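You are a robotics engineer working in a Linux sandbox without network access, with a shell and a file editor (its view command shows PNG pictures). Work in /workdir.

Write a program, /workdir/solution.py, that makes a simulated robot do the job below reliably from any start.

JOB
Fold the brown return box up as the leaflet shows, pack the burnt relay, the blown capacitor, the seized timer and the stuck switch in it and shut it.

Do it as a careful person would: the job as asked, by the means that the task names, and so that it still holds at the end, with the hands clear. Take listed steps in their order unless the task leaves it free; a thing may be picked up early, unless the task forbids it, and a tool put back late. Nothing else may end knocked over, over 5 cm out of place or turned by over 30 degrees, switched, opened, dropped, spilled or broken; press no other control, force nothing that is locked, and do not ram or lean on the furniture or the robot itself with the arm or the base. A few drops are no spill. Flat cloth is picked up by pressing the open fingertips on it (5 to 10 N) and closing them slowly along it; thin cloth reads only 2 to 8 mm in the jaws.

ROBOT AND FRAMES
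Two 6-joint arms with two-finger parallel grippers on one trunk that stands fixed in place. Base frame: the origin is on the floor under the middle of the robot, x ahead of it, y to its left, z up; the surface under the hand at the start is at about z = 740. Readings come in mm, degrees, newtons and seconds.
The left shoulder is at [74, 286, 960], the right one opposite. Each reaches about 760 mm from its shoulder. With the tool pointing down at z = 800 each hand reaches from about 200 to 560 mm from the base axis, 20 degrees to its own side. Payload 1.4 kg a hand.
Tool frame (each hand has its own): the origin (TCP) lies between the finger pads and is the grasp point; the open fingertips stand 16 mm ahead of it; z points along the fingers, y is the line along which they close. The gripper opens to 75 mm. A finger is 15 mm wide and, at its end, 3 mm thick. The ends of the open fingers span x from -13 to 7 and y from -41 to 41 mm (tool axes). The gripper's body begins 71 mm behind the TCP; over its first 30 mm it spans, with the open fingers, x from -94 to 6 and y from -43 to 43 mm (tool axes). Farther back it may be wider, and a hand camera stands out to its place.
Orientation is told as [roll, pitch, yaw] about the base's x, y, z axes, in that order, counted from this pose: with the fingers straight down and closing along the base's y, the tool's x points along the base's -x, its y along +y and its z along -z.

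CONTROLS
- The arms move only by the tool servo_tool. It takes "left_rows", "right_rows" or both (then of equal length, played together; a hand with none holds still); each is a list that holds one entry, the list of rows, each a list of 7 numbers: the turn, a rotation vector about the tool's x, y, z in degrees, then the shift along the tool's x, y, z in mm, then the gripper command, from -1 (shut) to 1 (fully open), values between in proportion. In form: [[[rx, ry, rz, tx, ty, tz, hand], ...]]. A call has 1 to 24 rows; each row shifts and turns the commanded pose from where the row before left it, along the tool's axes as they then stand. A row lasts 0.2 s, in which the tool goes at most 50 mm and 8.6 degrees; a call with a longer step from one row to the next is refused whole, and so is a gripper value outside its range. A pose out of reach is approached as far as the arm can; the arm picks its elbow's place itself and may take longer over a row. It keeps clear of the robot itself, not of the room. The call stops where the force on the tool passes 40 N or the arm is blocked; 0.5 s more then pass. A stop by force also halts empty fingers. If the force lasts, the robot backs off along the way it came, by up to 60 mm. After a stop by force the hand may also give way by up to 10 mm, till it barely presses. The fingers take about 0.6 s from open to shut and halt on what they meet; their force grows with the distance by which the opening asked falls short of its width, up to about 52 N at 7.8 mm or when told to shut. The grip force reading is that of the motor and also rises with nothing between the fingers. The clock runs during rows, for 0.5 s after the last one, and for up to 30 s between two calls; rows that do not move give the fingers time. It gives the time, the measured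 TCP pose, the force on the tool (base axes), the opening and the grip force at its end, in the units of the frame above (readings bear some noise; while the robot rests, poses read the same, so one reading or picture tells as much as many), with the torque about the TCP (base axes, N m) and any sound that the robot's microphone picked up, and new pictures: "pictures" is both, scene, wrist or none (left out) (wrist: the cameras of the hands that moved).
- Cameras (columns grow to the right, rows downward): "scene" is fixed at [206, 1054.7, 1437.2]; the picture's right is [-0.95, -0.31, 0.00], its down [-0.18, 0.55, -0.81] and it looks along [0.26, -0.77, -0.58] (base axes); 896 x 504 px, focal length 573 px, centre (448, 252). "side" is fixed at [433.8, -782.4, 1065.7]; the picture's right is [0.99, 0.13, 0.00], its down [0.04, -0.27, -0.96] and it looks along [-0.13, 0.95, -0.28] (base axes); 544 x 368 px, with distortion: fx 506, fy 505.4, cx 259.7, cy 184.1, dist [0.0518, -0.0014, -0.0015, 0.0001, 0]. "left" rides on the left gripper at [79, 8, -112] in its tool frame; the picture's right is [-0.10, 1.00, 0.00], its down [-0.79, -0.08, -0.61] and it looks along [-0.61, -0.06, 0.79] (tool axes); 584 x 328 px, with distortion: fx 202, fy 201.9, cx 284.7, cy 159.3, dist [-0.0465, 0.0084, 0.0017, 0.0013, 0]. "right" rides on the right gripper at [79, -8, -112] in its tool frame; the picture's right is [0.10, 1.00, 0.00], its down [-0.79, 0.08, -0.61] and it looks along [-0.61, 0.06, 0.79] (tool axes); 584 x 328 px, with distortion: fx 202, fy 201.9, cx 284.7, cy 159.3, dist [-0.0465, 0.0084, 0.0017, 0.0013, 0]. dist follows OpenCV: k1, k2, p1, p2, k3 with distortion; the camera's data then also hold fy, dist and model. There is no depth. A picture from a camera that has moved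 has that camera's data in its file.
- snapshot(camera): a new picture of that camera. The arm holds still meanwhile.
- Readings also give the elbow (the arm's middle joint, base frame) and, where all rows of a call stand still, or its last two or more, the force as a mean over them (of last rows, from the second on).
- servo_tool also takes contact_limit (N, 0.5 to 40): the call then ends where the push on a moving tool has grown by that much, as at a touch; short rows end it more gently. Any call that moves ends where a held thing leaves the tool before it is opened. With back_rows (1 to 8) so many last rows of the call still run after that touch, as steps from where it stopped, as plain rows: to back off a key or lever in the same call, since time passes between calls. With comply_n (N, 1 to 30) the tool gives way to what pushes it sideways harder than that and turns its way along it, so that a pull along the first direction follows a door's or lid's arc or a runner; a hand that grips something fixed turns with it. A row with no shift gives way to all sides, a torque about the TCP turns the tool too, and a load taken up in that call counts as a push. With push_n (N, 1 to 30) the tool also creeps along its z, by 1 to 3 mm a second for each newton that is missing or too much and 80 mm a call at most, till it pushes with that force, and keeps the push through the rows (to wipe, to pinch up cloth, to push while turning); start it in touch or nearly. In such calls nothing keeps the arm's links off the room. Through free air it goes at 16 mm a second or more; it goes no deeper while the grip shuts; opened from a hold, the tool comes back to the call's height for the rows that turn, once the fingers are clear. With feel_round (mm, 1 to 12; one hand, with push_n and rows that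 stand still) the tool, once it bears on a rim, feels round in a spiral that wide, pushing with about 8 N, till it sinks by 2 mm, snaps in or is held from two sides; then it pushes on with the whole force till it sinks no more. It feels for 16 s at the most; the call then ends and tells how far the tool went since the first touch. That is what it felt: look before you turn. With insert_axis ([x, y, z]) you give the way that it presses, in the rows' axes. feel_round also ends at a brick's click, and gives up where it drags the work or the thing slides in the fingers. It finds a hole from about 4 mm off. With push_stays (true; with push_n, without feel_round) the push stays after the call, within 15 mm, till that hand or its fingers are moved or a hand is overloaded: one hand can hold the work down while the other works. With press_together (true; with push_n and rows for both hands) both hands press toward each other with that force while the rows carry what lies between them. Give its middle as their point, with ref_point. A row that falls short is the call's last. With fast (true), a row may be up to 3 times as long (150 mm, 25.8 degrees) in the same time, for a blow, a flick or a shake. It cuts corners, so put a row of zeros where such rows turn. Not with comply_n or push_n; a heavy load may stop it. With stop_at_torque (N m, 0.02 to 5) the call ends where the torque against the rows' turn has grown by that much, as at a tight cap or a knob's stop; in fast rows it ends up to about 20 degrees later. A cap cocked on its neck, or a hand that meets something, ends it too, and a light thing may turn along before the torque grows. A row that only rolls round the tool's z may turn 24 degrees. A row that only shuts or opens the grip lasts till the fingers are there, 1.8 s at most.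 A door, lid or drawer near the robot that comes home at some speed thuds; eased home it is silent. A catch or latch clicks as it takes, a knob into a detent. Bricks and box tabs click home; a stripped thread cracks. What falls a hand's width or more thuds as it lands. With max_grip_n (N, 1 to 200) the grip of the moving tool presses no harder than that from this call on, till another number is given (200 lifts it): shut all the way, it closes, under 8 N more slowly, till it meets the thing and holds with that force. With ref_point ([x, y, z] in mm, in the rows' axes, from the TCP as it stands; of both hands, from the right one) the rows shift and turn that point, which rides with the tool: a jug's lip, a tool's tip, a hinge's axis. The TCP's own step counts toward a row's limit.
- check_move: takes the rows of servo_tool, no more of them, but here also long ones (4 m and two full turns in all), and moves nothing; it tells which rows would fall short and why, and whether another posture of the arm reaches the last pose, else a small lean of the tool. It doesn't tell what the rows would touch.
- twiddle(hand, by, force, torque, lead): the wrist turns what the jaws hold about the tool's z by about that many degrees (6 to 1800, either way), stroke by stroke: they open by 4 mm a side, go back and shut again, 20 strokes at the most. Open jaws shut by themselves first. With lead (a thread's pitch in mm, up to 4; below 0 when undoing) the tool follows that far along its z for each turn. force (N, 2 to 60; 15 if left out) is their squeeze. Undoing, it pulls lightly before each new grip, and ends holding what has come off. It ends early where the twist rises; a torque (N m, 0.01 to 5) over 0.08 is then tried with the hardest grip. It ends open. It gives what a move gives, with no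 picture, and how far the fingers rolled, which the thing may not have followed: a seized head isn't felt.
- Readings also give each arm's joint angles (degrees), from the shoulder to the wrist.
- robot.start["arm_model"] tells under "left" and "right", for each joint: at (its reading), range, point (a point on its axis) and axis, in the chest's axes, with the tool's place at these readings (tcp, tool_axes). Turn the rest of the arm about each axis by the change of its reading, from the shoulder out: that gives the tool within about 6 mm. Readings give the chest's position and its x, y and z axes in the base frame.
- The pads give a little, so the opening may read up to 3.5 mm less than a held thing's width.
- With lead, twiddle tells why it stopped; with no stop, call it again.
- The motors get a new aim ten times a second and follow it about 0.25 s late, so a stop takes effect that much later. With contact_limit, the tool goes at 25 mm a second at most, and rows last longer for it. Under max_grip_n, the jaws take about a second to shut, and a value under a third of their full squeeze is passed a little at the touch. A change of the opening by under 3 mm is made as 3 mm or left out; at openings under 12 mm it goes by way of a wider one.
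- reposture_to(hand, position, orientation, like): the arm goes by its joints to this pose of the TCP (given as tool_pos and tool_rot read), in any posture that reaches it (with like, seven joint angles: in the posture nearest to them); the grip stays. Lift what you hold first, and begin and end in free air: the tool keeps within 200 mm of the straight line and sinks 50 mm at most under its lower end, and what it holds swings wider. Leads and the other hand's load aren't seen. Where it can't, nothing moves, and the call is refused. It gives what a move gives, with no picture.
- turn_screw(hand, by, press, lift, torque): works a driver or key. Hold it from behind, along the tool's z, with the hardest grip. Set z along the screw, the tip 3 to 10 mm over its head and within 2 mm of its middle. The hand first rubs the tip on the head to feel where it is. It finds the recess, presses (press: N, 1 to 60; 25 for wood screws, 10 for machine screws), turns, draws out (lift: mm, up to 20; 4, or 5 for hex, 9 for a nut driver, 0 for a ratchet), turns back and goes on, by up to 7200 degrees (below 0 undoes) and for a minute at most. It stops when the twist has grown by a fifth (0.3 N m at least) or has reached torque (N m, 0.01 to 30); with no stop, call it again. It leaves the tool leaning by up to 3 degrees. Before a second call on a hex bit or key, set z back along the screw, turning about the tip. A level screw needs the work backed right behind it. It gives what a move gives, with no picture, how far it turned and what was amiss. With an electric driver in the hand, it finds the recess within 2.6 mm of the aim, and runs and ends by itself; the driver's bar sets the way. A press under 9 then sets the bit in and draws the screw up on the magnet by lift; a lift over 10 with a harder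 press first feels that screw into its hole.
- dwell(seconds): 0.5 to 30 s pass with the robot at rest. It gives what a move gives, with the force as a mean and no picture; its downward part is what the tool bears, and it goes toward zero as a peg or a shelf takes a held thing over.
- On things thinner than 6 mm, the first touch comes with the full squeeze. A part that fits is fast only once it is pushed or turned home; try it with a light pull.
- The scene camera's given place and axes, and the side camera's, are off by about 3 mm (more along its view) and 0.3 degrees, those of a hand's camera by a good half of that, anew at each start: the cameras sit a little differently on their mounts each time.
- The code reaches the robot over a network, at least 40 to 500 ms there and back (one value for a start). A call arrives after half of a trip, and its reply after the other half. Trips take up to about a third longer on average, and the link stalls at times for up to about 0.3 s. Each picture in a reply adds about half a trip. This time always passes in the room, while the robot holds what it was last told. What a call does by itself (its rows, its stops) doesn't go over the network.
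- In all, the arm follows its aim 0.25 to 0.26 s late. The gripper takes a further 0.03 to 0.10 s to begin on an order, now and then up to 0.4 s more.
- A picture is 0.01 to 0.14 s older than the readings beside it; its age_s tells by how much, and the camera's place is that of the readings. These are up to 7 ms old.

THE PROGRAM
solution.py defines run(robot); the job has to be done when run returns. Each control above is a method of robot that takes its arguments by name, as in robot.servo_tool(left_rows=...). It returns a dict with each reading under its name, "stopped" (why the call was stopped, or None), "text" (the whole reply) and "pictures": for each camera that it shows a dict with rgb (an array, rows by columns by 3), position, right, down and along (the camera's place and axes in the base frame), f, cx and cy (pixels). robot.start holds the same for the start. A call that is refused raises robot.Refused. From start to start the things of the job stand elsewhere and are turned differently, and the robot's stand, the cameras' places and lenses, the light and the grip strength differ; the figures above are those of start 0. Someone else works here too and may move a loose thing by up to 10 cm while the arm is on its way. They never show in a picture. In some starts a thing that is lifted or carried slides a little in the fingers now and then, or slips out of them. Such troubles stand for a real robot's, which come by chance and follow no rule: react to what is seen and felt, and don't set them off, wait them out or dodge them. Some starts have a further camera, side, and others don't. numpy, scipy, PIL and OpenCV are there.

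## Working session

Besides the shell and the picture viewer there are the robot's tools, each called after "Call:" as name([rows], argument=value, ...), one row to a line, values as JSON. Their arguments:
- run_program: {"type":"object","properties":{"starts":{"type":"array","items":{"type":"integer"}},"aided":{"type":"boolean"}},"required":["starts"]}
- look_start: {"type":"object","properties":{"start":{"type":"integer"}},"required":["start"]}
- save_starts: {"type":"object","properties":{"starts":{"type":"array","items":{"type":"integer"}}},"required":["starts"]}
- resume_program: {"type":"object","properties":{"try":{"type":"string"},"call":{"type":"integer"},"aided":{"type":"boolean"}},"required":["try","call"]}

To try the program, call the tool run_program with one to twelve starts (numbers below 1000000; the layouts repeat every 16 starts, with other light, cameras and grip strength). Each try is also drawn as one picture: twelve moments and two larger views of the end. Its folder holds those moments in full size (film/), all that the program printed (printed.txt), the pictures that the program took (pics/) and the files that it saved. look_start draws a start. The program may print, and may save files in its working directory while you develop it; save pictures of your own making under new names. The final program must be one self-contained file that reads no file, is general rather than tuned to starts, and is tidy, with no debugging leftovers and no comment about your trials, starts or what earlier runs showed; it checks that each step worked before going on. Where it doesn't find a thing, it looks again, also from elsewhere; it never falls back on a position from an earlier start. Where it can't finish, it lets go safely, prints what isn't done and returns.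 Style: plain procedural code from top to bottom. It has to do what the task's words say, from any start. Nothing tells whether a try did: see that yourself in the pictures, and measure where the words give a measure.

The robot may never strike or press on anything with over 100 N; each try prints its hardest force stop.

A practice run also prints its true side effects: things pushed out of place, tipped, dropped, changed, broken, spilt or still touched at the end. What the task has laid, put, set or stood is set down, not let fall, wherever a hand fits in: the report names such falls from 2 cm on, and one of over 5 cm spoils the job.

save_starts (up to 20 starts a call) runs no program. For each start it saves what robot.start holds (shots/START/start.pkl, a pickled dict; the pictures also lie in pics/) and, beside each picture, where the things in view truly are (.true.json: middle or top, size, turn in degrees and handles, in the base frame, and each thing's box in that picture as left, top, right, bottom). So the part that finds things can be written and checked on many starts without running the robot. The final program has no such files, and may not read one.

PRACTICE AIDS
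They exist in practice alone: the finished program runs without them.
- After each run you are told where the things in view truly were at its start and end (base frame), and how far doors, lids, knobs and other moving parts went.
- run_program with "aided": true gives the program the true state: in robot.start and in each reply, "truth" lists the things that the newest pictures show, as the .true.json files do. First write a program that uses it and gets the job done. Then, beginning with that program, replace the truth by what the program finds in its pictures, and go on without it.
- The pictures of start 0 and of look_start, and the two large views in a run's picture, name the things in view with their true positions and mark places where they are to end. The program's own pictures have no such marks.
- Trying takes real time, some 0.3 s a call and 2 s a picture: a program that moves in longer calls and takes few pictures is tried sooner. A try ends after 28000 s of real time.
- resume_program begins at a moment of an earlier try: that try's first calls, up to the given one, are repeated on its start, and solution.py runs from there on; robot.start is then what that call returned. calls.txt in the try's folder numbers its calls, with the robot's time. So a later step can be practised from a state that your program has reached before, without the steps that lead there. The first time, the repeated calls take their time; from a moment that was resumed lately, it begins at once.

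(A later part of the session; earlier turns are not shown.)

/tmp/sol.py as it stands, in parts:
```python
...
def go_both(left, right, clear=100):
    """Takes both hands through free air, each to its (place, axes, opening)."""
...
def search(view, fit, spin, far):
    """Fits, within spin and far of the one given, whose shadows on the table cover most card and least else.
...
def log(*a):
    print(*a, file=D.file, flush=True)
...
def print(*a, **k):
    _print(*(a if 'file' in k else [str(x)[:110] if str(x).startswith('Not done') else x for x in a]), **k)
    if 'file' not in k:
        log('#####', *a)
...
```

```bash
cd /workdir && sed -n '/===== 2 /,$p' runs/075_start249/log.txt | cut -c1-220 | head -75
```

```text
===== 2 bend the left side after call 213
214 1592/539 poise>go_both r15 L(-115,23,49) e(1,3,1) F(-0,-0,0) o0 R(114,1,71) e(-6,1,11) F(-0,-0,1) o70 
215     poise>look left TRUE  box(390,-10,742,2 t0)
        FIT  box(388,-8,739,2) err(1,7,3) off(4,-1,0) good 0.97 of 69  cpu 0.1
216 1603/543 bend_side>pin r11 L(-119,17,0) e(30,23,51) F(-3,0,21) o0 
217     bend_side>look right TRUE  box(390,-10,741,2 t0)
        FIT  box(390,-12,741,2) err(3,2,1) off(5,-2,0) good 0.90 of 64  cpu 0.9
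218 1619/546 bend_side>lift_edge r5 R(124,-2,5) e(-4,1,9) F(-1,0,2) o70 
219 1626/548 bend_side>lift_edge r6 R(72,4,13) e(-1,-0,8) F(-1,-1,-0) o70 
220 1637/551 bend_side>lift_edge r9 R(11,10,85) e(-3,-1,9) F(-1,3,0) o70 
221 1647/554 bend_side>lift_edge r6 R(119,5,65) e(-5,1,10) F(0,1,0) o70 
222 1653/556 bend_side>lift_edge r5 R(121,-4,5) e(-4,-0,8) F(0,-1,-1) o70 
223 1664/558 bend_side>lift_edge r6 R(102,-1,5) e(30,-4,6) F(6,1,1) o71 
224 1674/561 bend_side>lift_edge r8 R(43,1,91) e(-2,-1,7) F(-1,3,-1) o70 
225 1680/563 bend_side>lift_edge r6 R(120,-3,68) e(-3,1,13) F(0,-2,2) o70 
226 1687/565 bend_side>lift_edge r5 R(124,-1,14) e(-5,3,11) F(-1,-0,1) o70 
227 1695/567 bend_side>lift_edge r6 R(78,1,22) e(-1,0,8) F(-1,1,-1) o70 
228 1705/570 bend_side>lift_edge r8 R(18,6,98) e(-2,0,8) F(2,-3,-0) o70 
229 1714/572 bend_side>lift_edge r6 R(121,1,75) e(-4,1,11) F(-1,-0,1) o70 
230 1721/574 bend_side>lift_edge r5 R(124,-2,13) e(-4,2,10) F(0,1,1) o70 
231 1728/577 bend_side>lift_edge r8 R(60,2,26) e(-1,-2,6) F(0,-0,1) o70 
232 1737/580 bend_side>lift_edge r10 R(-20,12,91) e(-2,0,9) F(2,-2,0) o70 
233 1748/582 bend_side>lift_edge r7 R(120,3,70) e(-5,-0,6) F(-1,2,1) o70 
234 1754/584 bend_side>lift_edge r5 R(122,-1,15) e(-4,1,11) F(-1,0,0) o70 
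235 1762/586 bend_side>lift_edge r8 R(57,4,21) e(-1,-1,6) F(0,-2,0) o70 
236 1773/590 bend_side>lift_edge r9 R(-22,4,83) e(-3,-0,6) F(1,-1,0) o70 
237 1782/592 bend_side>lift_edge r7 R(119,-5,71) e(-5,-1,5) F(-0,2,-1) o70 
238 1791/594 bend_side>unpin r8 L(-119,17,98) e(1,-2,-3) F(0,-1,-2) o0 
239     bend_side>look left TRUE  box(390,-11,742,2 t0)
        FIT LS=-2 box(392,-11,738,2) err(1,7,3) off(5,-1,-3) good 0.93 of 83 [14, 4, [('left side', 0, 36)]] cpu 0.4
##### Trouble when trying to bend the left side: the left side did not bend.
240 1798/597 run>let_go r1 R(118,-6,79) e(-2,-1,5) F(2,-3,0) o70 
241 1804/599 let_go>release r5 R(125,3,152) e(-4,-1,4) F(0,-3,-0) o75 
242 1814/604 rest>go r18 L(-436,-157,192) e(1,4,-0) F(-1,2,1) o0 
243 1824/608 rest>go r16 R(396,-192,200) e(-6,-0,8) F(-1,-2,-1) o47 
244     run>find_again scene TRUE  box(390,-11,742,2 t0)
        LOCATE scene True LS=-2 box(384,-13,740,2) err(0,0,-0) off(0,0,0)
245 1876/627 poise>go_both r18 L(-117,23,50) e(-1,3,2) F(0,1,2) o0 R(116,1,71) e(-4,1,11) F(0,-0,0) o70 
246     poise>look left TRUE  box(390,-11,742,2 t0)
        FIT LS=-2 box(389,-11,737,2) err(1,7,3) off(6,1,-3) good 0.97 of 69  cpu 0.1
247 1889/631 bend_side>pin r11 L(-117,18,2) e(31,25,53) F(-4,-2,21) o0 
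248     bend_side>look right TRUE  box(390,-11,741,2 t0)
        FIT LS=-2 box(390,-12,741,2) err(3,2,1) off(6,-2,0) good 0.90 of 65  cpu 0.6
249 1902/634 bend_side>lift_edge r5 R(121,-3,6) e(-5,-0,10) F(-0,-0,1) o70 
250 1910/636 bend_side>lift_edge r6 R(72,4,12) e(-1,-0,7) F(-0,1,0) o70 
251 1918/640 bend_side>lift_edge r9 R(11,9,86) e(-3,-1,8) F(4,-4,-0) o70 
252 1924/642 bend_side>lift_edge r6 R(117,4,66) e(-7,0,10) F(-0,1,1) o70 
253 1931/644 bend_side>lift_edge r5 R(123,-5,6) e(-4,-2,9) F(0,-0,1) o70 
254 1938/646 bend_side>lift_edge r6 R(102,-2,5) e(30,-6,5) F(9,-4,0) o71 
255 1955/649 bend_side>lift_edge r8 R(42,0,93) e(-2,-1,8) F(-1,2,0) o70 
256 1965/651 bend_side>lift_edge r6 R(119,-5,66) e(-5,-1,9) F(-1,-0,1) o70 
257 1974/653 bend_side>lift_edge r5 R(123,-1,14) e(-6,2,10) F(1,-1,2) o70 
258 1986/655 bend_side>lift_edge r6 R(78,-1,21) e(-2,-1,7) F(1,-2,1) o70 
259 2003/658 bend_side>lift_edge r8 R(17,7,98) e(-3,1,8) F(2,-2,-2) o70 
260 2013/660 bend_side>lift_edge r6 R(119,1,77) e(-6,1,12) F(-2,0,-1) o70 
261 2021/662 bend_side>lift_edge r5 R(125,-2,14) e(-4,2,11) F(0,-1,0) o70 
262 2030/665 bend_side>lift_edge r8 R(59,1,27) e(-1,-2,6) F(0,1,-1) o70 
263 2040/668 bend_side>lift_edge r10 R(-21,12,92) e(-4,0,9) F(3,-4,-0) o70 
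264 2047/670 bend_side>lift_edge r7 R(120,3,71) e(-5,-0,6) F(-1,1,0) o70 
265 2053/672 bend_side>lift_edge r5 R(122,-1,18) e(-5,1,12) F(-1,-0,-0) o70 
266 2061/675 bend_side>lift_edge r8 R(56,3,25) e(-3,-2,7) F(0,-2,0) o70 
267 2070/678 bend_side>lift_edge r9 R(-22,3,83) e(-3,-2,4) F(1,-2,-1) o70 
268 2078/680 bend_side>lift_edge r7 R(119,-4,73) e(-5,-0,6) F(-1,1,-0) o70 
269 2084/683 bend_side>unpin r8 L(-117,18,97) e(1,-1,-2) F(-0,0,-1) o0 
270     bend_side>look left TRUE  box(390,-12,742,2 t0)
        FIT LS=-2 box(393,-10,737,2) err(1,7,3) off(7,1,-3) good 0.93 of 83 [14, 4, [('left side', 0, 36)]] cpu 0.3
##### Trouble when trying to bend the left side: the left side did not bend.
271 2090/685 run>let_go r1 R(121,-9,81) e(-2,-1,4) F(-1,2,-2) o70 
272 2094/687 let_go>release r5 R(127,-0,153) e(-5,-2,4) F(1,-0,-1) o75 
273 2101/692 rest>go r18 L(-435,-161,191) e(0,2,-2) F(-1,2,1) o0 
274 2109/696 rest>go r16 R(399,-192,200) e(-5,1,7) F(0,3,1) o51 
275     run>find_again scene TRUE  box(390,-12,742,2 t0)
        LOCATE scene True LS=-2 box(384,-14,740,2) err(0,0,-0) off(0,0,0)
276 2160/714 poise>go_both r18 L(-118,20,49) e(-2,0,1) F(-0,0,1) o0 R(118,3,73) e(-2,3,13) F(1,0,1) o70 
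277     poise>look left TRUE  box(390,-12,742,2 t0)
```

```bash
cd /workdir && sed -n '135,166p' runs/075_start225/log.txt | cut -c1-200; cat > t58.py <<'EOF'
import re,glob
rows=[]
for d in sorted(glob.glob('runs/0[67]*')):
    try: L=open(d+'/log.txt').read()
    except: continue
    out=[]
    for k,h in ((2,'R'),(3,'L')):
        m=re.search(r'===== %d bend.*?(?======|\Z)'%k,L,re.S)
        if not m: continue
        s=m[0]
        p=re.search(r'poise>go_both.* %s\(([-\d,]+)\) e\(([-\d,]+)\)'%h,s)
        t=re.findall(r'lift_edge r\d+ %s\(([-\d,]+)\) e\(([-\d,]+)\) F\(([-\d,]+)\)'%h,s)
        if not p or not t: continue
        out.append('%s air %3s touch z %3s e %3s F %3s | then z %3s e %3s,%3s n %2d'%(h,p[2].split(',')[2],t[0][0].split(',')[2],t[0][1].split(',')[2],t[0][2].split(',')[2],t[1][0].split(',')[2],t[1][1].split(',')[0],t[1][1].split(',')[2],len(t)))
    if out: print(d[5:],' || '.join(out))
EOF
python3 t58.py | tail -64
```

```text
98     clear_table>push_blank scene TRUE  box(410,-18,742,61 t0)
        LOCATE scene True  box(418,-25,741,61) err(-0,-0,0) off(0,0,0)
        PUSH [ 140.  -105.    -1.     0.   -51.1   20.7   -9.7   80. ] -> [367.5  38.1  51.6] cpu 1.4
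99 843/251 push_blank>go r6 R(170,-103,70) e(-0,2,0) F(3,3,0) o0 
100     push_blank>look right TRUE  box(410,-18,742,61 t0)
        FIT  box(410,-17,741,61) err(-0,0,-1) off(-10,12,0) good 0.97 of 78  cpu 0.1
101 849/253 clear_table>push_blank r7 R(171,-104,-0) e(1,2,9) F(-1,-0,4) o0 
102 862/257 clear_table>push_blank r13 R(59,-92,0) e(21,14,8) F(1,1,4) o0 
103 868/258 clear_table>push_blank r5 R(67,-91,87) e(-3,1,-4) F(-1,-1,-0) o0 
104     clear_table>push_blank scene TRUE  box(365,34,742,49 t0)
        LOCATE scene True  box(375,26,741,49) err(-0,-0,0) off(0,0,0)
        PUSH [-128.   240.     1.     0.    64.8    0.   -19.   130. ] -> [392.6   4.7  30.4] cpu 0.9
##### Trouble when trying to clear the table: the right hand cannot reach its work.
105 886/265 rest>go r17 R(185,-442,190) e(1,3,0) F(1,2,1) o0 
106     run>find_again scene TRUE  box(365,34,742,49 t0)
        LOCATE scene True  box(375,26,741,49) err(-0,-0,0) off(0,0,0)
107     run>clear_table scene TRUE  box(365,34,742,49 t0)
        LOCATE scene True  box(375,26,741,49) err(-0,-0,0) off(0,0,0)
        PUSH [-128.   200.     1.     0.    80.6    0.   -18.2  130. ] -> [413.4 -19.4  31.1] cpu 1.0
##### Trouble when trying to clear the table: the right hand cannot reach its work.
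108     run>find_again scene TRUE  box(365,34,742,49 t0)
        LOCATE scene True  box(375,26,741,49) err(-0,-0,0) off(0,0,0)
109     run>clear_table scene TRUE  box(365,34,742,49 t0)
        LOCATE scene True  box(375,26,741,49) err(-0,-0,0) off(0,0,0)
        PUSH [-128.   200.     1.     0.    80.6    0.   -18.2  130. ] -> [413.4 -19.4  31.1] cpu 1.1
##### Trouble when trying to clear the table: the right hand cannot reach its work.
110     run>find_again scene TRUE  box(365,34,742,49 t0)
        LOCATE scene True  box(375,26,741,49) err(-0,-0,0) off(0,0,0)
111     run>clear_table scene TRUE  box(365,34,742,49 t0)
        LOCATE scene True  box(375,26,741,49) err(-0,-0,0) off(0,0,0)
        PUSH [-128.   200.     1.     0.    80.6    0.   -18.2  130. ] -> [413.4 -19.4  31.1] cpu 0.8
##### Trouble when trying to clear the table: the right hand cannot reach its work.
064_start176 R air   4 touch z   5 e  10 F   5 | then z   6 e  30,  8 n 10 || L air   4 touch z  11 e  17 F   9 | then z  13 e -30,  6 n 10
064_start177 R air   2 touch z   5 e  11 F   6 | then z   6 e  32,  8 n 10 || L air   3 touch z   5 e  10 F   8 | then z   6 e -29,  5 n 23
064_start179 R air   3 touch z   6 e  11 F   6 | then z   7 e  33,  6 n 10 || L air   2 touch z   0 e   6 F   3 | then z   1 e -30,  6 n  5
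064_start180 R air   3 touch z   5 e  11 F   7 | then z   6 e  35,  7 n  5 || L air   3 touch z   6 e  12 F   6 | then z   8 e -34,  6 n 15
064_start181 R air   3 touch z  -0 e   5 F   4 | then z   1 e  31,  5 n 10 || L air   3 touch z   2 e   8 F   3 | then z   3 e -32,  7 n  5
064_start183 R air   3 touch z   5 e  11 F   7 | then z   7 e  29,  7 n 10 || L air   2 touch z   1 e   6 F   2 | then z   1 e -30,  5 n 10
064_start184 R air   2 touch z   3 e   9 F   6 | then z   4 e  31,  7 n 10 || L air   3 touch z   5 e  10 F   7 | then z   6 e -33,  6 n  5
064_start185 R air   3 touch z   3 e   8 F   6 | then z   3 e  36,  6 n 10 || L air   4 touch z   9 e  14 F   9 | then z   9 e -33,  5 n  5
064_start187 R air   2 touch z   6 e  11 F   6 | then z   7 e  30,  6 n 10 || L air   4 touch z   5 e  11 F   5 | then z   6 e -30,  8 n  5
064_start189 R air   3 touch z   2 e   8 F   5 | then z   3 e  33,  6 n 15 || L air   3 touch z   1 e   7 F   7 | then z   3 e -30,  7 n  5
064_start190 R air   4 touch z   3 e   8 F   5 | then z   4 e  30,  7 n 10 || L air   1 touch z   1 e   7 F   3 | then z   2 e -29,  7 n  5
064_start191 R air   2 touch z   3 e   9 F   6 | then z   4 e  30,  8 n 10 || L air   4 touch z   6 e  12 F   6 | then z   7 e -31,  6 n  5
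072_start192 R air   4 touch z   4 e   8 F   7 | then z   5 e  30,  1 n 10 || L air   3 touch z  11 e  17 F   9 | then z  13 e -30,  7 n  5
072_start193 R air   3 touch z   4 e   8 F   8 | then z   6 e  30, -0 n  5 || L air   3 touch z   6 e  12 F   8 | then z   7 e -29,  8 n  5
072_start194 R air   5 touch z   3 e   8 F   4 | then z   4 e  31,  2 n 10 || L air   3 touch z   6 e  11 F   8 | then z   7 e -31,  6 n  5
072_start196 R air   4 touch z   4 e   8 F   9 | then z   5 e  31,  3 n  5 || L air   4 touch z   6 e  12 F   6 | then z   7 e -33,  6 n  5
072_start197 R air   4 touch z   4 e   8 F   6 | then z   5 e  27,  2 n  5 || L air   5 touch z   2 e   7 F   2 | then z   3 e -31,  5 n 10
072_start198 R air   4 touch z   6 e  10 F   6 | then z   7 e  30,  0 n  5 || L air   4 touch z   7 e  13 F   7 | then z   8 e -34,  8 n  5
072_start199 R air   4 touch z   4 e   8 F   6 | then z   5 e  34,  1 n 10 || L air   3 touch z   0 e   6 F   6 | then z   1 e -26,  6 n  5
072_start200 R air   2 touch z   4 e   9 F   8 | then z   5 e  28,  4 n  5 || L air   0 touch z   4 e   9 F   8 | then z   6 e -36,  4 n  5
072_start202 R air   6 touch z   4 e   9 F   3 | then z   5 e  28,  1 n 10 || L air   4 touch z   3 e   9 F   8 | then z   4 e -32,  7 n  5
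072_start204 R air   2 touch z   3 e   7 F   7 | then z   4 e  29,  2 n  5 || L air   4 touch z   6 e  12 F   8 | then z   8 e -31,  7 n  5
072_start205 R air   0 touch z   3 e   8 F   9 | then z   4 e  30,  2 n  5 || L air   2 touch z   3 e   9 F   4 | then z   4 e -31,  7 n  5
073_start193 R air   2 touch z   4 e   8 F   8 | then z   5 e  31,  1 n 10 || L air   4 touch z   5 e  11 F   6 | then z   7 e -31,  7 n  5
073_start200 R air   4 touch z   4 e   8 F   5 | then z   5 e  29,  2 n  5 || L air   4 touch z   4 e   9 F   5 | then z   5 e -34,  6 n  5
073_start202 R air   1 touch z   4 e  10 F   4 | then z   5 e  27,  1 n 10 || L air   3 touch z   3 e   9 F   5 | then z   4 e -32,  7 n  5
073_start204 R air   3 touch z   3 e   7 F   8 | then z   4 e  29,  3 n 10 || L air   2 touch z   7 e  13 F   5 | then z   8 e -33,  8 n  5
073_start205 R air   2 touch z   4 e   8 F   5 | then z   4 e  28,  3 n  5 || L air   2 touch z   2 e   7 F   6 | then z   2 e -34,  5 n  5
073_start206 R air   6 touch z   3 e   8 F   7 | then z   5 e  28,  2 n  5 || L air   4 touch z   1 e   6 F   2 | then z   2 e -30,  7 n  5
073_start208 R air   6 touch z   4 e   8 F   6 | then z   5 e  28,  3 n  5 || L air   3 touch z  12 e  17 F  10 | then z  13 e -31,  5 n  5
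073_start211 R air   4 touch z   3 e   8 F   6 | then z   4 e  28,  3 n 10 || L air   3 touch z  -0 e   5 F   2 | then z  -0 e -32,  4 n  5
073_start212 R air   3 touch z   2 e   7 F   5 | then z   3 e  30,  2 n 10 || L air   3 touch z   6 e  13 F   4 | then z   8 e -32,  7 n  5
073_start217 R air   5 touch z   2 e   6 F   6 | then z   3 e  30,  1 n  5 || L air   4 touch z   9 e  14 F   9 | then z  11 e -32,  6 n  5
073_start219 R air   5 touch z   4 e   8 F   7 | then z   5 e  29,  1 n  5 || L air   4 touch z   5 e  11 F   6 | then z   7 e -30,  6 n  5
073_start223 R air   3 touch z   3 e   7 F   7 | then z   4 e  32,  3 n  5 || L air   4 touch z   6 e  12 F   6 | then z   8 e -33,  5 n  5
074_start224 R air   4 touch z   3 e   8 F   7 | then z   4 e  30,  2 n  5 || L air   4 touch z  11 e  17 F   9 | then z  13 e -31,  7 n  5
074_start225 R air   5 touch z   4 e   8 F   7 | then z   5 e  30,  2 n  5 || L air   5 touch z   4 e  10 F   6 | then z   5 e -33,  6 n  5
074_start227 R air   5 touch z   2 e   6 F   7 | then z   4 e  29,  1 n  5 || L air   2 touch z   1 e   6 F   3 | then z   1 e -32,  5 n  5
074_start228 R air   4 touch z   4 e   8 F   6 | then z   4 e  29,  1 n  5 || L air   5 touch z   5 e  11 F   6 | then z   7 e -31,  7 n  5
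074_start229 R air   6 touch z   4 e   9 F   3 | then z   5 e  29,  3 n  5 || L air   3 touch z   3 e   9 F   3 | then z   3 e -33,  7 n  5
074_start230 R air   3 touch z   5 e   7 F  10 | then z   6 e  27, -1 n  5 || L air   2 touch z   9 e  15 F   7 | then z  10 e -32,  7 n  5
074_start231 R air   4 touch z   4 e   9 F   3 | then z   5 e  29,  3 n  5 || L air   3 touch z   1 e   6 F   3 | then z   2 e -29,  7 n  5
074_start232 R air   2 touch z   4 e   8 F   4 | then z   4 e  29,  2 n  5 || L air   3 touch z   5 e  11 F   5 | then z   6 e -35,  6 n  5
074_start234 R air   3 touch z   3 e   8 F   4 | then z   4 e  28,  2 n 10 || L air   2 touch z   2 e   8 F   6 | then z   3 e -33,  6 n  5
074_start236 R air   3 touch z   2 e   6 F   7 | then z   3 e  28,  1 n  5 || L air   2 touch z   6 e  12 F   8 | then z   8 e -33,  8 n  5
074_start238 R air   4 touch z   4 e   9 F   6 | then z   5 e  28,  2 n  5 || L air   2 touch z   0 e   7 F   2 | then z   1 e -30,  7 n  5
075_start226 R air   3 touch z   4 e   7 F  10 | then z   5 e  30, -0 n  5 || L air   3 touch z   6 e  12 F   7 | then z   7 e -35,  8 n  5
075_start227 R air   4 touch z   3 e   7 F   6 | then z   4 e  32,  1 n  5 || L air   3 touch z   2 e   8 F   3 | then z   2 e -32,  7 n  5
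075_start229 R air   3 touch z   3 e   9 F   8 | then z   5 e  29,  4 n  5 || L air   3 touch z   2 e   8 F   4 | then z   3 e -34,  5 n  5
075_start231 R air   1 touch z   3 e   9 F   7 | then z   5 e  28,  4 n 10 || L air   3 touch z   0 e   6 F   3 | then z   1 e -32,  5 n  5
075_start238 R air   1 touch z   4 e   8 F   7 | then z   5 e  29,  2 n  5 || L air   6 touch z   1 e   7 F   1 | then z   2 e -30,  6 n  5
075_start240 R air   4 touch z   4 e   8 F   4 | then z   4 e  27,  2 n  5 || L air  58 touch z  12 e  18 F   9 | then z  13 e -37,  6 n  5
075_start249 R air  11 touch z   5 e   9 F   2 | then z  13 e  -1,  8 n 80
075_start250 R air   3 touch z   5 e   9 F   4 | then z   5 e  31,  2 n 10 || L air   6 touch z   3 e   9 F   6 | then z   4 e -33,  6 n  5
075_start251 R air   4 touch z   5 e   9 F   8 | then z   6 e  30,  1 n  5 || L air   3 touch z   5 e  11 F   7 | then z   7 e -30,  8 n  5
075_start253 R air   5 touch z   3 e   7 F   8 | then z   4 e  29,  2 n 10 || L air   2 touch z   1 e   7 F   6 | then z   3 e -32,  6 n  5
075_start255 R air   4 touch z   4 e   8 F   8 | then z   5 e  30,  2 n  5 || L air   4 touch z   6 e  12 F   6 | then z   7 e -38,  7 n  5
```

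```bash
cd /workdir && sed -n '/===== 17 /,$p' runs/075_start253/log.txt | grep "FIT\|#####\|INJECT\|LOCATE\|TRUE\|!!" | sed -e 's/FW=90 WT=90 IW=90//; s/[LR][FB]e=[0-9]* //g; s/[LR]S=[0-9]* //g; s/\(WT\|IW\|FW\)=[0-9]* //g' | cut -c1-190 | head -90
```

```text
462     stand_back>look right TRUE FL=53 LW=94 box(387,-177,741,86 t0)
        FIT  BW=31 FL=55 LW=93 RW=92 box(382,-178,736,87) err(-1,-3,2) off(-9,4,-3) good 0.85 of 72 [8, 1.5, [('back wall', 10, 90), ('lid', -12, 80)]] cpu 3.1
463     stand_back>look left TRUE FL=53 LW=94 box(387,-177,741,86 t0)
        FIT  BW=31 FL=55 LW=93 RW=92 box(393,-170,744,87) err(-3,-1,0) off(2,8,4) good 0.97 of 45  cpu 0.2
469     tip_lid>look right TRUE BW=90 LID=73 FL=53 LW=94 box(387,-176,741,85 t0)
        FIT  BW=90 LID=74 FL=53 LW=93 RW=92 box(379,-179,735,86) err(-1,-4,0) off(-10,1,-3) good 0.85 of 42 [8, 1.5, [('lid', 38, 84), ('flap', 0, 76)]] cpu 1.0
471     tip_lid>look right TRUE BW=88 LID=70 FL=53 LW=94 box(386,-176,741,85 t0)
        FIT  BW=90 LID=70 FL=54 LW=93 RW=92 box(379,-179,738,86) err(-3,-3,1) off(-10,1,-3) good 0.89 of 49 [8, 1.5, [('lid', 38, 84), ('flap', 0, 76)]] cpu 2.0
473     tip_lid>look right TRUE BW=87 LID=69 FL=53 LW=94 box(386,-176,741,85 t0)
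        FIT  BW=90 LID=70 FL=54 LW=93 RW=92 box(378,-179,738,86) err(-3,-4,1) off(-10,1,-3) good 0.79 of 41 [8, 1.5, [('lid', 38, 84), ('flap', 0, 76)]] cpu 1.2
475     tip_lid>look right TRUE BW=85 LID=68 FL=53 LW=94 box(386,-176,741,85 t0)
        FIT  BW=90 LID=68 FL=56 LW=93 RW=92 box(378,-178,739,86) err(-4,-4,1) off(-10,1,-3) good 0.78 of 40 [8, 1.5, [('lid', 38, 84), ('flap', 0, 76)]] cpu 1.0
481     flap_is_folded>flap_is_folded right TRUE BW=90 FL=54 LID=58 box(386,-177,741,86 t0)
        FIT FLAP False
489     tip_lid>look right TRUE BW=85 LID=73 FL=52 LW=94 box(385,-182,741,86 t0)
        FIT  BW=90 LID=72 FL=52 LW=93 RW=92 box(378,-185,737,86) err(-2,-4,1) off(-10,1,-3) good 0.82 of 38 [8, 1.5, [('lid', 38, 84), ('flap', 0, 76)]] cpu 2.4
491     tip_lid>look right TRUE BW=84 LID=70 FL=52 LW=94 box(385,-182,741,86 t0)
        FIT  BW=90 LID=69 FL=54 LW=93 RW=92 box(377,-184,739,86) err(-4,-4,1) off(-10,1,-3) good 0.78 of 35 [8, 1.5, [('lid', 38, 84), ('flap', 0, 76)]] cpu 2.6
504     tip_lid>look right TRUE BW=85 LID=70 FL=54 LW=94 box(384,-192,741,88 t0)
        FIT  BW=90 LID=70 FL=55 LW=93 RW=92 box(379,-197,738,87) err(-3,-4,2) off(-10,1,-3) good 0.80 of 35 [8, 1.5, [('lid', 38, 84), ('flap', 0, 76)]] cpu 2.7
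506     tip_lid>look right TRUE BW=83 LID=65 LW=94 box(385,-194,741,89 t0)
        FIT  BW=90 LID=61 FL=56 LW=93 RW=92 box(380,-197,739,88) err(-4,-4,2) off(-10,1,-3) good 0.81 of 36 [8, 1.5, [('lid', 38, 84), ('flap', 0, 76)]] cpu 2.0
512     flap_is_folded>flap_is_folded right TRUE BW=83 FL=54 LID=64 box(384,-195,741,90 t0)
        FIT FLAP False
520     tip_lid>look right TRUE BW=83 LID=65 LW=94 FL=53 box(384,-203,741,92 t0)
        FIT  BW=90 LID=60 FL=59 LW=93 RW=92 box(382,-202,740,89) err(-7,-4,2) off(-10,1,-3) good 0.86 of 39 [8, 1.5, [('lid', 38, 84), ('flap', 0, 76)]] cpu 2.0
522     tip_lid>look right TRUE BW=85 LID=67 FL=53 LW=94 box(384,-203,741,92 t0)
        FIT  BW=90 LID=65 FL=56 LW=93 RW=92 box(381,-205,739,90) err(-5,-4,3) off(-10,1,-3) good 0.82 of 34 [8, 1.5, [('lid', 38, 84), ('flap', 0, 76)]] cpu 1.5
535     tip_lid>look right TRUE BW=85 LID=71 FL=58 LW=94 box(383,-210,741,96 t0)
        FIT  BW=90 LID=68 FL=50 LW=93 RW=92 box(385,-222,737,92) err(1,-3,6) off(-10,1,-3) good 0.72 of 32 [8, 1.5, [('lid', 38, 84), ('flap', 0, 76)]] cpu 2.7
      !! ['right hand out of reach, approached as far as the arm can: row 4 (row 4: joint 4 at its end (1 is at the shoulder); short by 4.0 mm and 1.0 degrees)']
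541     flap_is_folded>flap_is_folded right TRUE BW=84 FL=58 LID=65 box(382,-214,741,98 t0)
        FIT FLAP False
##### Trouble when trying to shut the lid: the finger slides off the flap.
556     run>find_again right TRUE FL=58 LW=94 LID=48 RW=92 box(382,-222,741,101 t0)
        LOCATE right True  BW=51 LID=45 FL=50 LW=93 RW=92 box(380,-224,740,103) err(1,-1,2) off(-10,1,-3)
559     lid_is_shut>lid_is_shut right TRUE LW=94 FL=58 box(382,-222,741,101 t0)
        FIT SHUT False  BW=53 LID=47 FL=60 LW=93 RW=92 box(381,-228,737,101) err(-3,-3,3) off(-10,1,-3) good 0.98 of 72
561     take_wall>look right TRUE RW=87 LID=64 FL=58 BW=32 box(382,-222,741,101 t0)
        FIT  BW=53 LID=47 FL=60 LW=93 RW=92 box(389,-215,739,102) err(-1,-0,4) off(-10,1,-3) good 0.71 of 76  cpu 0.2
568     slide>look right TRUE BW=13 RW=74 box(392,-153,741,86 t0)
        FIT  BW=53 LID=47 FL=60 LW=93 RW=92 box(399,-150,737,87) err(-0,1,3) off(-10,1,-3) good 0.85 of 74  cpu 1.8
570     stand_back>look right TRUE FL=58 LID=44 LW=94 box(392,-153,741,86 t0)
        FIT  BW=48 LID=-4 FL=69 LW=93 RW=92 box(392,-155,737,86) err(-1,-3,3) off(-10,1,-3) good 0.83 of 57 [8, 1.5, [('back wall', 10, 90), ('lid', -12, 80), ('flap', 0, 76)]] cpu 4.0
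571     stand_back>look left TRUE FL=58 LID=44 LW=94 box(392,-153,741,86 t0)
        FIT  BW=48 LID=-4 FL=69 LW=93 RW=92 box(407,-166,744,88) err(-1,-3,5) off(4,-1,4) good 0.69 of 34  cpu 0.9
577     tip_lid>look right TRUE LID=55 BW=82 LW=110 RW=53 box(415,-169,741,69 t0)
        FIT  BW=90 LID=46 FL=59 LW=93 RW=92 box(394,-170,737,82) err(-1,-1,-7) off(-10,-2,-3) good 0.83 of 55 [8, 1.5, [('lid', 38, 84), ('flap', 0, 76)]] cpu 2.6
579     tip_lid>look right TRUE LID=56 BW=82 LW=117 RW=50 box(412,-178,741,67 t0)
        FIT  BW=90 LID=47 FL=53 LW=93 RW=92 box(383,-173,740,78) err(-3,-3,-9) off(-10,-2,-3) good 0.95 of 65 [8, 1.5, [('lid', 38, 84), ('flap', 0, 76)]] cpu 3.0
581     tip_lid>look right TRUE LID=59 BW=83 LW=128 RW=44 box(408,-188,741,67 t0)
        FIT  BW=90 LID=54 FL=60 LW=93 RW=92 box(381,-181,739,77) err(-3,-3,-8) off(-10,-2,-3) good 0.96 of 70 [8, 1.5, [('lid', 38, 84), ('flap', 0, 76)]] cpu 2.9
583     tip_lid>look right TRUE BW=83 LID=79 FL=58 LW=160 box(408,-188,741,67 t0)
        FIT  BW=90 LID=72 FL=58 LW=93 RW=92 box(380,-181,737,76) err(-2,-3,-8) off(-10,-2,-3) good 0.93 of 67 [8, 1.5, [('lid', 38, 84), ('flap', 0, 76)]] cpu 3.0
585     tip_lid>look right TRUE BW=82 LID=82 FL=58 LW=163 box(408,-188,741,67 t0)
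        FIT  BW=90 LID=75 FL=57 LW=93 RW=92 box(379,-181,736,76) err(-1,-4,-8) off(-10,-2,-3) good 0.94 of 63 [8, 1.5, [('lid', 38, 84), ('flap', 0, 76)]] cpu 2.1
##### Trouble when trying to shut the lid: the lid would not lean over.
594     run>find_again right TRUE FL=58 LW=94 LID=53 box(390,-196,741,73 t0)
        LOCATE right True  BW=4 LID=-4 FL=48 LW=93 RW=92 box(372,-177,738,82) err(-1,-1,-7) off(-10,-2,-3)
597     lid_is_shut>lid_is_shut right TRUE FL=58 box(390,-196,741,73 t0)
        FIT SHUT False  BW=57 LID=50 FL=54 LW=93 RW=92 box(364,-195,735,81) err(-4,-3,-7) off(-10,-2,-3) good 0.86 of 59
599     stand_back>look right TRUE LID=53 box(390,-196,741,73 t0)
        FIT  BW=45 LID=49 FL=60 LW=93 RW=92 box(363,-193,737,81) err(-1,-3,-6) off(-10,-2,-3) good 0.95 of 77 [8, 1.5, [('back wall', 10, 90), ('lid', -12, 80), ('flap', 0, 76)]] cpu 2.0
600     stand_back>look left TRUE LID=53 box(390,-196,741,73 t0)
        FIT  BW=45 LID=49 FL=60 LW=93 RW=92 box(388,-186,744,79) err(-4,-2,2) off(9,2,4) good 0.66 of 38  cpu 0.6
606     tip_lid>look right TRUE BW=85 LID=73 FL=58 LW=93 box(396,-198,741,71 t0)
        FIT  BW=90 LID=66 FL=61 LW=93 RW=92 box(369,-191,740,79) err(-6,-3,-7) off(-9,-3,-3) good 0.74 of 47 [8, 1.5, [('lid', 38, 84), ('flap', 0, 76)]] cpu 3.0
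612     flap_is_folded>flap_is_folded right TRUE FL=82 BW=85 LID=74 LW=93 box(394,-199,741,71 t0)
        FIT FLAP True
        INJECT flap
620     tip_lid>look right TRUE BW=86 LID=82 LW=93 FL=62 box(389,-199,741,72 t0)
        FIT  BW=90 LID=77 FL=65 LW=93 RW=92 box(366,-193,733,79) err(-2,-4,-6) off(-9,-3,-3) good 0.94 of 67 [8, 1.5, [('lid', 38, 84), ('flap', 0, 76)]] cpu 0.8
622     tip_lid>look right TRUE BW=86 LID=77 LW=93 FL=62 box(389,-199,741,72 t0)
        FIT  BW=90 LID=76 FL=63 LW=93 RW=92 box(365,-195,736,79) err(-2,-3,-6) off(-9,-3,-3) good 0.96 of 51 [8, 1.5, [('lid', 38, 84), ('flap', 0, 76)]] cpu 0.9
      !! ["right hand out of reach, approached as far as the arm can: row 1 (row 1: the arm would meet the robot's body; short by 3.0 mm and 0.0 degrees)"]
624     tip_lid>look right TRUE BW=86 LID=76 LW=93 FL=62 box(389,-200,741,72 t0)
        FIT  BW=90 LID=75 FL=62 LW=93 RW=92 box(365,-196,736,79) err(-2,-4,-6) off(-9,-3,-3) good 0.96 of 52 [8, 1.5, [('lid', 38, 84), ('flap', 0, 76)]] cpu 1.1
      !! ["right hand out of reach, approached as far as the arm can: row 1 (row 1: the arm would meet the robot's body; short by 3.0 mm and 0.0 degrees)"]
626     tip_lid>look right TRUE BW=85 LID=74 LW=93 FL=62 box(389,-200,741,72 t0)
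        FIT  BW=90 LID=72 FL=61 LW=93 RW=92 box(365,-196,736,79) err(-2,-4,-6) off(-9,-3,-3) good 0.92 of 53 [8, 1.5, [('lid', 38, 84), ('flap', 0, 76)]] cpu 1.0
      !! ["right hand out of reach, approached as far as the arm can: row 1 (row 1: the arm would meet the robot's body; short by 4.0 mm and 0.0 degrees)"]
628     tip_lid>look right TRUE BW=85 LID=73 LW=93 FL=62 box(389,-200,741,72 t0)
        FIT  BW=90 LID=69 FL=63 LW=93 RW=92 box(365,-195,738,79) err(-4,-3,-6) off(-9,-3,-3) good 0.94 of 59 [8, 1.5, [('lid', 38, 84), ('flap', 0, 76)]] cpu 1.0
##### Trouble when trying to shut the lid: the lid would not lean over.
      !! ["right hand out of reach, approached as far as the arm can: row 1 (row 1: the arm would meet the robot's body; short by 4.0 mm and 1.0 degrees)"]
      !! ["right hand out of reach, approached as far as the arm can: row 2 (row 2: the arm would meet the robot's body; short by 17.0 mm and 0.0 degrees)"]
637     run>find_again right TRUE FL=62 LW=93 LID=54 box(387,-200,741,73 t0)
        LOCATE right True  BW=5 LID=89 FL=75 LW=93 RW=92 box(378,-196,739,82) err(3,-0,-5) off(-9,-3,-3)
640     lid_is_shut>lid_is_shut right TRUE FL=62 RW=30 box(387,-200,741,73 t0)
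        FIT SHUT False  BW=63 LID=52 FL=54 LW=93 RW=92 box(363,-202,736,80) err(-3,-2,-5) off(-9,-3,-3) good 0.85 of 54
```

```bash
cd /workdir && sed -n '1,/===== 2 /p' runs/075_start249/log.txt | grep -v "^        FIT\|LOCATE" | sed -e 's/| TRUE.*tim/| tim/' | cut -c1-190 | head -150
```

```text
##### fault flap
===== 0 find the box after call 0
        SPOTS (208,118) (315,-50) (339,69) (430,-163) (302,-355) (451,-356) | tim(348,54,751,68,0) swi(312,-46,750,175,0)
===== 1 clear the table after call 0
1 40/12 rest>go r6 L(-95,-141,191) e(-1,-0,0) F(1,1,0) o0 
2 46/14 inspect>go r8 R(357,20,98) e(-1,-0,3) F(-2,1,1) o75 
3     park_parts>inspect right TRUE  box(347,311,741,-7 t0)
        PARTS swi(314,-48,175) tim(344,55,64) cap(432,-151,334) | tim(348,54,751,68,0) swi(312,-46,750,175,0)
4 59/19 hover>go r7 R(354,20,48) e(-1,2,3) F(1,-1,1) o75 
5     take_part>hover right TRUE  box(347,311,741,-7 t0)
        PARTS swi(317,-46,180) | tim(348,54,751,68,0) swi(312,-46,750,175,0)
6 69/22 park_parts>take_part r7 R(353,21,4) e(-2,1,8) F(2,-1,7) o70 
7 76/24 take_part>grip r1 R(353,17,3) e(-2,-2,7) F(1,-0,6) o52 
8 84/26 take_part>release r4 R(355,16,45) e(2,-1,-3) F(0,-0,-1) o75 
9 92/29 inspect>go r10 R(354,21,97) e(0,-0,1) F(0,1,-0) o75 
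10     park_parts>inspect right TRUE  box(347,311,741,-7 t0)
        PARTS swi(314,-46,175) tim(341,55,70) cap(433,-150,330) | tim(348,54,751,68,0) swi(314,-45,750,175,0)
11 111/33 hover>go r7 R(352,20,48) e(-2,1,3) F(-0,0,2) o75 
12     take_part>hover right TRUE  box(347,311,741,-7 t0)
        PARTS swi(319,-45,356) | tim(348,54,751,68,0) swi(314,-45,750,175,0)
13 124/36 park_parts>take_part r7 R(353,23,3) e(-2,1,8) F(1,-1,7) o70 
14 134/39 take_part>grip r1 R(353,19,3) e(-1,-3,7) F(1,-2,6) o52 
15 142/41 take_part>release r4 R(355,19,44) e(2,-0,-3) F(-0,1,-0) o75 
16 151/44 inspect>go r9 R(354,23,97) e(1,-1,1) F(1,-1,-1) o75 
17     park_parts>inspect right TRUE  box(347,311,741,-7 t0)
        PARTS swi(315,-46,175) tim(341,55,70) cap(433,-150,331) | tim(348,54,751,68,0) swi(315,-45,750,174,0)
18 167/48 hover>go r7 R(352,21,48) e(-2,1,4) F(-2,-0,1) o75 
19     take_part>hover right TRUE  box(347,311,741,-7 t0)
        PARTS swi(320,-45,175) | tim(348,54,751,68,0) swi(315,-45,750,174,0)
20 181/51 park_parts>take_part r7 R(353,24,4) e(-2,0,8) F(2,-1,6) o71 
21 193/53 take_part>grip r1 R(353,20,3) e(-2,-3,7) F(0,-2,6) o52 
22 200/54 take_part>carry r2 R(354,22,42) e(1,-2,-2) F(-0,1,-1) o52 
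23 222/60 put_down>carry r22 R(599,361,30) e(-1,-1,1) F(1,-0,0) o52 
24 232/62 park_parts>put_down r6 R(600,366,3) e(-2,3,11) F(0,-2,2) o52 
25 239/64 put_down>release r5 R(601,364,59) e(1,-1,-4) F(0,0,-1) o68 
26 251/69 inspect>go r18 R(250,32,95) e(-1,-1,-0) F(-1,1,1) o75 
27     park_parts>inspect right TRUE  box(347,311,741,-7 t0)
        PARTS tim(345,53,75) | tim(348,54,751,68,0) swi(622,-331,750,88,0)
28 263/72 hover>go r7 R(249,36,48) e(-2,-0,3) F(-0,-0,-0) o75 
29     take_part>hover right TRUE  box(347,311,741,-7 t0)
        PARTS tim(348,53,76) | tim(348,54,751,68,0) swi(622,-331,750,88,0)
30 273/75 park_parts>take_part r7 R(252,40,4) e(-2,0,8) F(3,-1,4) o72 
31 281/78 take_part>grip r1 R(250,38,3) e(-3,-2,7) F(1,-1,4) o44 
32 286/79 take_part>carry r2 R(254,37,38) e(2,-3,-5) F(-0,1,-2) o44 
33 307/85 put_down>carry r23 R(527,352,31) e(-1,-1,3) F(-1,5,-2) o44 
34 318/87 park_parts>put_down r6 R(527,355,2) e(-3,2,11) F(1,-5,2) o44 
35 326/89 put_down>release r5 R(527,352,59) e(0,-3,-4) F(0,-0,-1) o60 
36 331/92 inspect>go r8 R(442,151,95) e(0,1,-0) F(-0,1,0) o75 
37     park_parts>inspect right TRUE  box(347,311,741,-7 t0)
        PARTS cap(439,-153,329) | tim(620,-257,751,-5,0) swi(622,-331,750,88,0)
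38 345/96 hover>go r9 R(442,157,50) e(-2,1,5) F(-0,-0,2) o75 
39     take_part>hover right TRUE  box(347,311,741,-7 t0)
        PARTS cap(437,-155,330) | tim(620,-257,751,-5,0) swi(622,-331,750,88,0)
40 354/100 park_parts>take_part r7 R(445,153,1) e(-2,1,5) F(1,-1,3) o60 
41 362/102 take_part>grip r1 R(445,153,1) e(-2,1,5) F(1,-0,1) o33 
42 367/103 take_part>carry r2 R(447,149,38) e(1,-4,-2) F(0,1,-1) o33 
43 383/108 put_down>carry r16 R(609,285,28) e(-1,-1,2) F(-0,1,1) o33 
44 393/110 park_parts>put_down r6 R(610,291,2) e(-2,5,13) F(1,-3,4) o33 
45 400/112 put_down>release r5 R(610,289,58) e(0,-2,-4) F(1,0,-1) o49 
46 416/118 inspect>go r24 R(200,-81,99) e(-2,-2,3) F(2,-0,-0) o75 
47     park_parts>inspect right TRUE  box(347,311,741,-7 t0)
        PARTS cap(201,116,83) | tim(620,-257,751,-5,0) swi(622,-331,750,88,0)
48 430/122 hover>go r12 R(208,-121,51) e(-2,-1,5) F(0,1,1) o75 
49     take_part>hover right TRUE  box(347,311,741,-7 t0)
        PARTS par(247,137,83) | tim(620,-257,751,-5,0) swi(622,-331,750,88,0)
50 442/127 inspect>go r14 R(203,-86,100) e(-3,-1,4) F(-1,-0,1) o75 
51     park_parts>inspect right TRUE  box(347,311,741,-7 t0)
        PARTS cap(200,116,81) | tim(620,-257,751,-5,0) swi(622,-331,750,88,0)
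52 455/131 hover>go r12 R(208,-122,52) e(-1,-1,5) F(3,-1,0) o75 
53     take_part>hover right TRUE  box(347,311,741,-7 t0)
        PARTS par(254,124,81) | tim(620,-257,751,-5,0) swi(622,-331,750,88,0)
54 466/135 inspect>go r14 R(202,-85,101) e(-3,1,5) F(-1,0,1) o75 
55     park_parts>inspect right TRUE  box(347,311,741,-7 t0)
        PARTS cap(200,115,81) | tim(620,-257,751,-5,0) swi(622,-331,750,88,0)
56 480/140 hover>go r12 R(206,-122,52) e(-4,-1,5) F(3,-1,1) o75 
57     take_part>hover right TRUE  box(347,311,741,-7 t0)
        PARTS par(247,141,-8) | tim(620,-257,751,-5,0) swi(622,-331,750,88,0)
58 493/144 inspect>go r14 R(202,-86,103) e(-3,1,7) F(-1,-1,1) o75 
59     park_parts>inspect right TRUE  box(347,311,741,-7 t0)
        PARTS cap(200,116,81) | tim(620,-257,751,-5,0) swi(622,-331,750,88,0)
60 507/148 hover>go r12 R(206,-122,52) e(-3,-0,5) F(-0,-1,1) o75 
61     take_part>hover right TRUE  box(347,311,741,-7 t0)
        PARTS par(246,136,83) | tim(620,-257,751,-5,0) swi(622,-331,750,88,0)
62 520/153 inspect>go r14 R(202,-86,102) e(-3,0,6) F(-2,1,0) o75 
63     park_parts>inspect right TRUE  box(347,311,741,-7 t0)
        PARTS cap(200,116,81) | tim(620,-257,751,-5,0) swi(622,-331,750,88,0)
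64 532/157 hover>go r12 R(207,-123,53) e(-2,-1,6) F(-0,-0,0) o75 
65     take_part>hover right TRUE  box(347,311,741,-7 t0)
        PARTS par(247,138,-8) | tim(620,-257,751,-5,0) swi(622,-331,750,88,0)
66 543/162 inspect>go r14 R(201,-87,102) e(-4,-0,7) F(-1,0,-0) o75 
67     park_parts>inspect right TRUE  box(347,311,741,-7 t0)
        PARTS cap(200,115,81) | tim(620,-257,751,-5,0) swi(622,-331,750,88,0)
68 556/166 hover>go r12 R(207,-123,51) e(-2,-2,5) F(-2,0,-0) o75 
69     take_part>hover right TRUE  box(347,311,741,-7 t0)
        PARTS par(246,138,-8) | tim(620,-257,751,-5,0) swi(622,-331,750,88,0)
70 568/170 inspect>go r14 R(202,-85,103) e(-4,1,7) F(-1,-0,1) o75 
71     park_parts>inspect right TRUE  box(347,311,741,-7 t0)
        PARTS cap(200,116,79) | tim(620,-257,751,-5,0) swi(622,-331,750,88,0)
72 582/175 hover>go r12 R(205,-122,53) e(-4,-0,6) F(1,-0,0) o75 
73     take_part>hover right TRUE  box(347,311,741,-7 t0)
        PARTS par(246,134,80) | tim(620,-257,751,-5,0) swi(622,-331,750,88,0)
74 594/179 inspect>go r14 R(203,-86,102) e(-3,-1,6) F(-0,-0,1) o75 
75     park_parts>inspect right TRUE  box(347,311,741,-7 t0)
        PARTS cap(199,116,81) | tim(620,-257,751,-5,0) swi(622,-331,750,88,0)
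76 605/183 hover>go r12 R(206,-123,54) e(-3,-1,8) F(-1,-0,1) o75 
77     take_part>hover right TRUE  box(347,311,741,-7 t0)
        PARTS par(246,137,82) | tim(620,-257,751,-5,0) swi(622,-331,750,88,0)
78 619/188 inspect>go r14 R(202,-87,101) e(-3,-1,5) F(-5,2,-1) o75 
79     park_parts>inspect right TRUE  box(347,311,741,-7 t0)
        PARTS cap(199,116,79) | tim(620,-257,751,-5,0) swi(622,-331,750,88,0)
80 630/192 hover>go r12 R(205,-122,54) e(-3,0,7) F(4,-1,1) o75 
81     take_part>hover right TRUE  box(347,311,741,-7 t0)
        PARTS par(254,127,76) | tim(620,-257,751,-5,0) swi(622,-331,750,88,0)
82 643/197 inspect>go r14 R(202,-87,102) e(-3,-1,7) F(0,0,-0) o75 
83     park_parts>inspect right TRUE  box(347,311,741,-7 t0)
        PARTS cap(199,116,80) | tim(620,-257,751,-5,0) swi(622,-331,750,88,0)
84 658/201 hover>go r12 R(206,-122,54) e(-3,-0,7) F(-2,-0,1) o75 
85     take_part>hover right TRUE  box(347,311,741,-7 t0)
        PARTS par(246,136,82) | tim(620,-257,751,-5,0) swi(622,-331,750,88,0)
86 669/206 inspect>go r14 R(203,-86,103) e(-2,0,7) F(2,-0,-0) o75 
87     park_parts>inspect right TRUE  box(347,311,741,-7 t0)
        PARTS cap(200,116,81) | tim(620,-257,751,-5,0) swi(622,-331,750,88,0)
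88 681/210 hover>go r12 R(207,-122,53) e(-2,-1,7) F(-2,-0,1) o75 
89     take_part>hover right TRUE  box(347,311,741,-7 t0)
        PARTS par(254,125,80) | tim(620,-257,751,-5,0) swi(622,-331,750,88,0)
90 691/214 inspect>go r14 R(202,-86,102) e(-3,-0,7) F(2,-1,1) o75 
91     park_parts>inspect right TRUE  box(347,311,741,-7 t0)
        PARTS cap(200,116,79) | tim(620,-257,751,-5,0) swi(622,-331,750,88,0)
92 702/219 hover>go r12 R(205,-122,53) e(-4,-1,7) F(0,-0,1) o75 
93     take_part>hover right TRUE  box(347,311,741,-7 t0)
        PARTS par(246,136,79) | tim(620,-257,751,-5,0) swi(622,-331,750,88,0)
94 713/223 inspect>go r14 R(201,-86,103) e(-5,-0,7) F(-1,1,1) o75 
95     park_parts>inspect right TRUE  box(347,311,741,-7 t0)
        PARTS cap(200,115,80) | tim(620,-257,751,-5,0) swi(622,-331,750,88,0)
96 727/228 hover>go r12 R(205,-123,55) e(-4,-1,8) F(1,0,2) o75 
97     take_part>hover right TRUE  box(347,311,741,-7 t0)
        PARTS par(247,136,79) | tim(620,-257,751,-5,0) swi(622,-331,750,88,0)
98 738/232 inspect>go r14 R(202,-87,104) e(-3,-1,8) F(-1,0,1) o75 
99     park_parts>inspect right TRUE  box(347,311,741,-7 t0)
        PARTS cap(199,116,79) | tim(620,-257,751,-5,0) swi(622,-331,750,88,0)
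100 751/236 hover>go r12 R(204,-123,55) e(-5,-1,8) F(-2,2,0) o75 
101     take_part>hover right TRUE  box(347,311,741,-7 t0)
        PARTS par(246,138,79) | tim(620,-257,751,-5,0) swi(622,-331,750,88,0)
102 762/241 inspect>go r14 R(202,-87,102) e(-4,-0,6) F(1,-0,1) o75 
103     park_parts>inspect right TRUE  box(347,311,741,-7 t0)
        PARTS cap(200,116,80) | tim(620,-257,751,-5,0) swi(622,-331,750,88,0)
104 773/245 hover>go r12 R(204,-122,56) e(-5,-1,9) F(-1,-0,0) o75 
105     take_part>hover right TRUE  box(347,311,741,-7 t0)
        PARTS par(255,137,-12) | tim(620,-257,751,-5,0) swi(622,-331,750,88,0)
106 784/249 inspect>go r14 R(202,-87,103) e(-3,-1,8) F(-4,1,0) o75 
```

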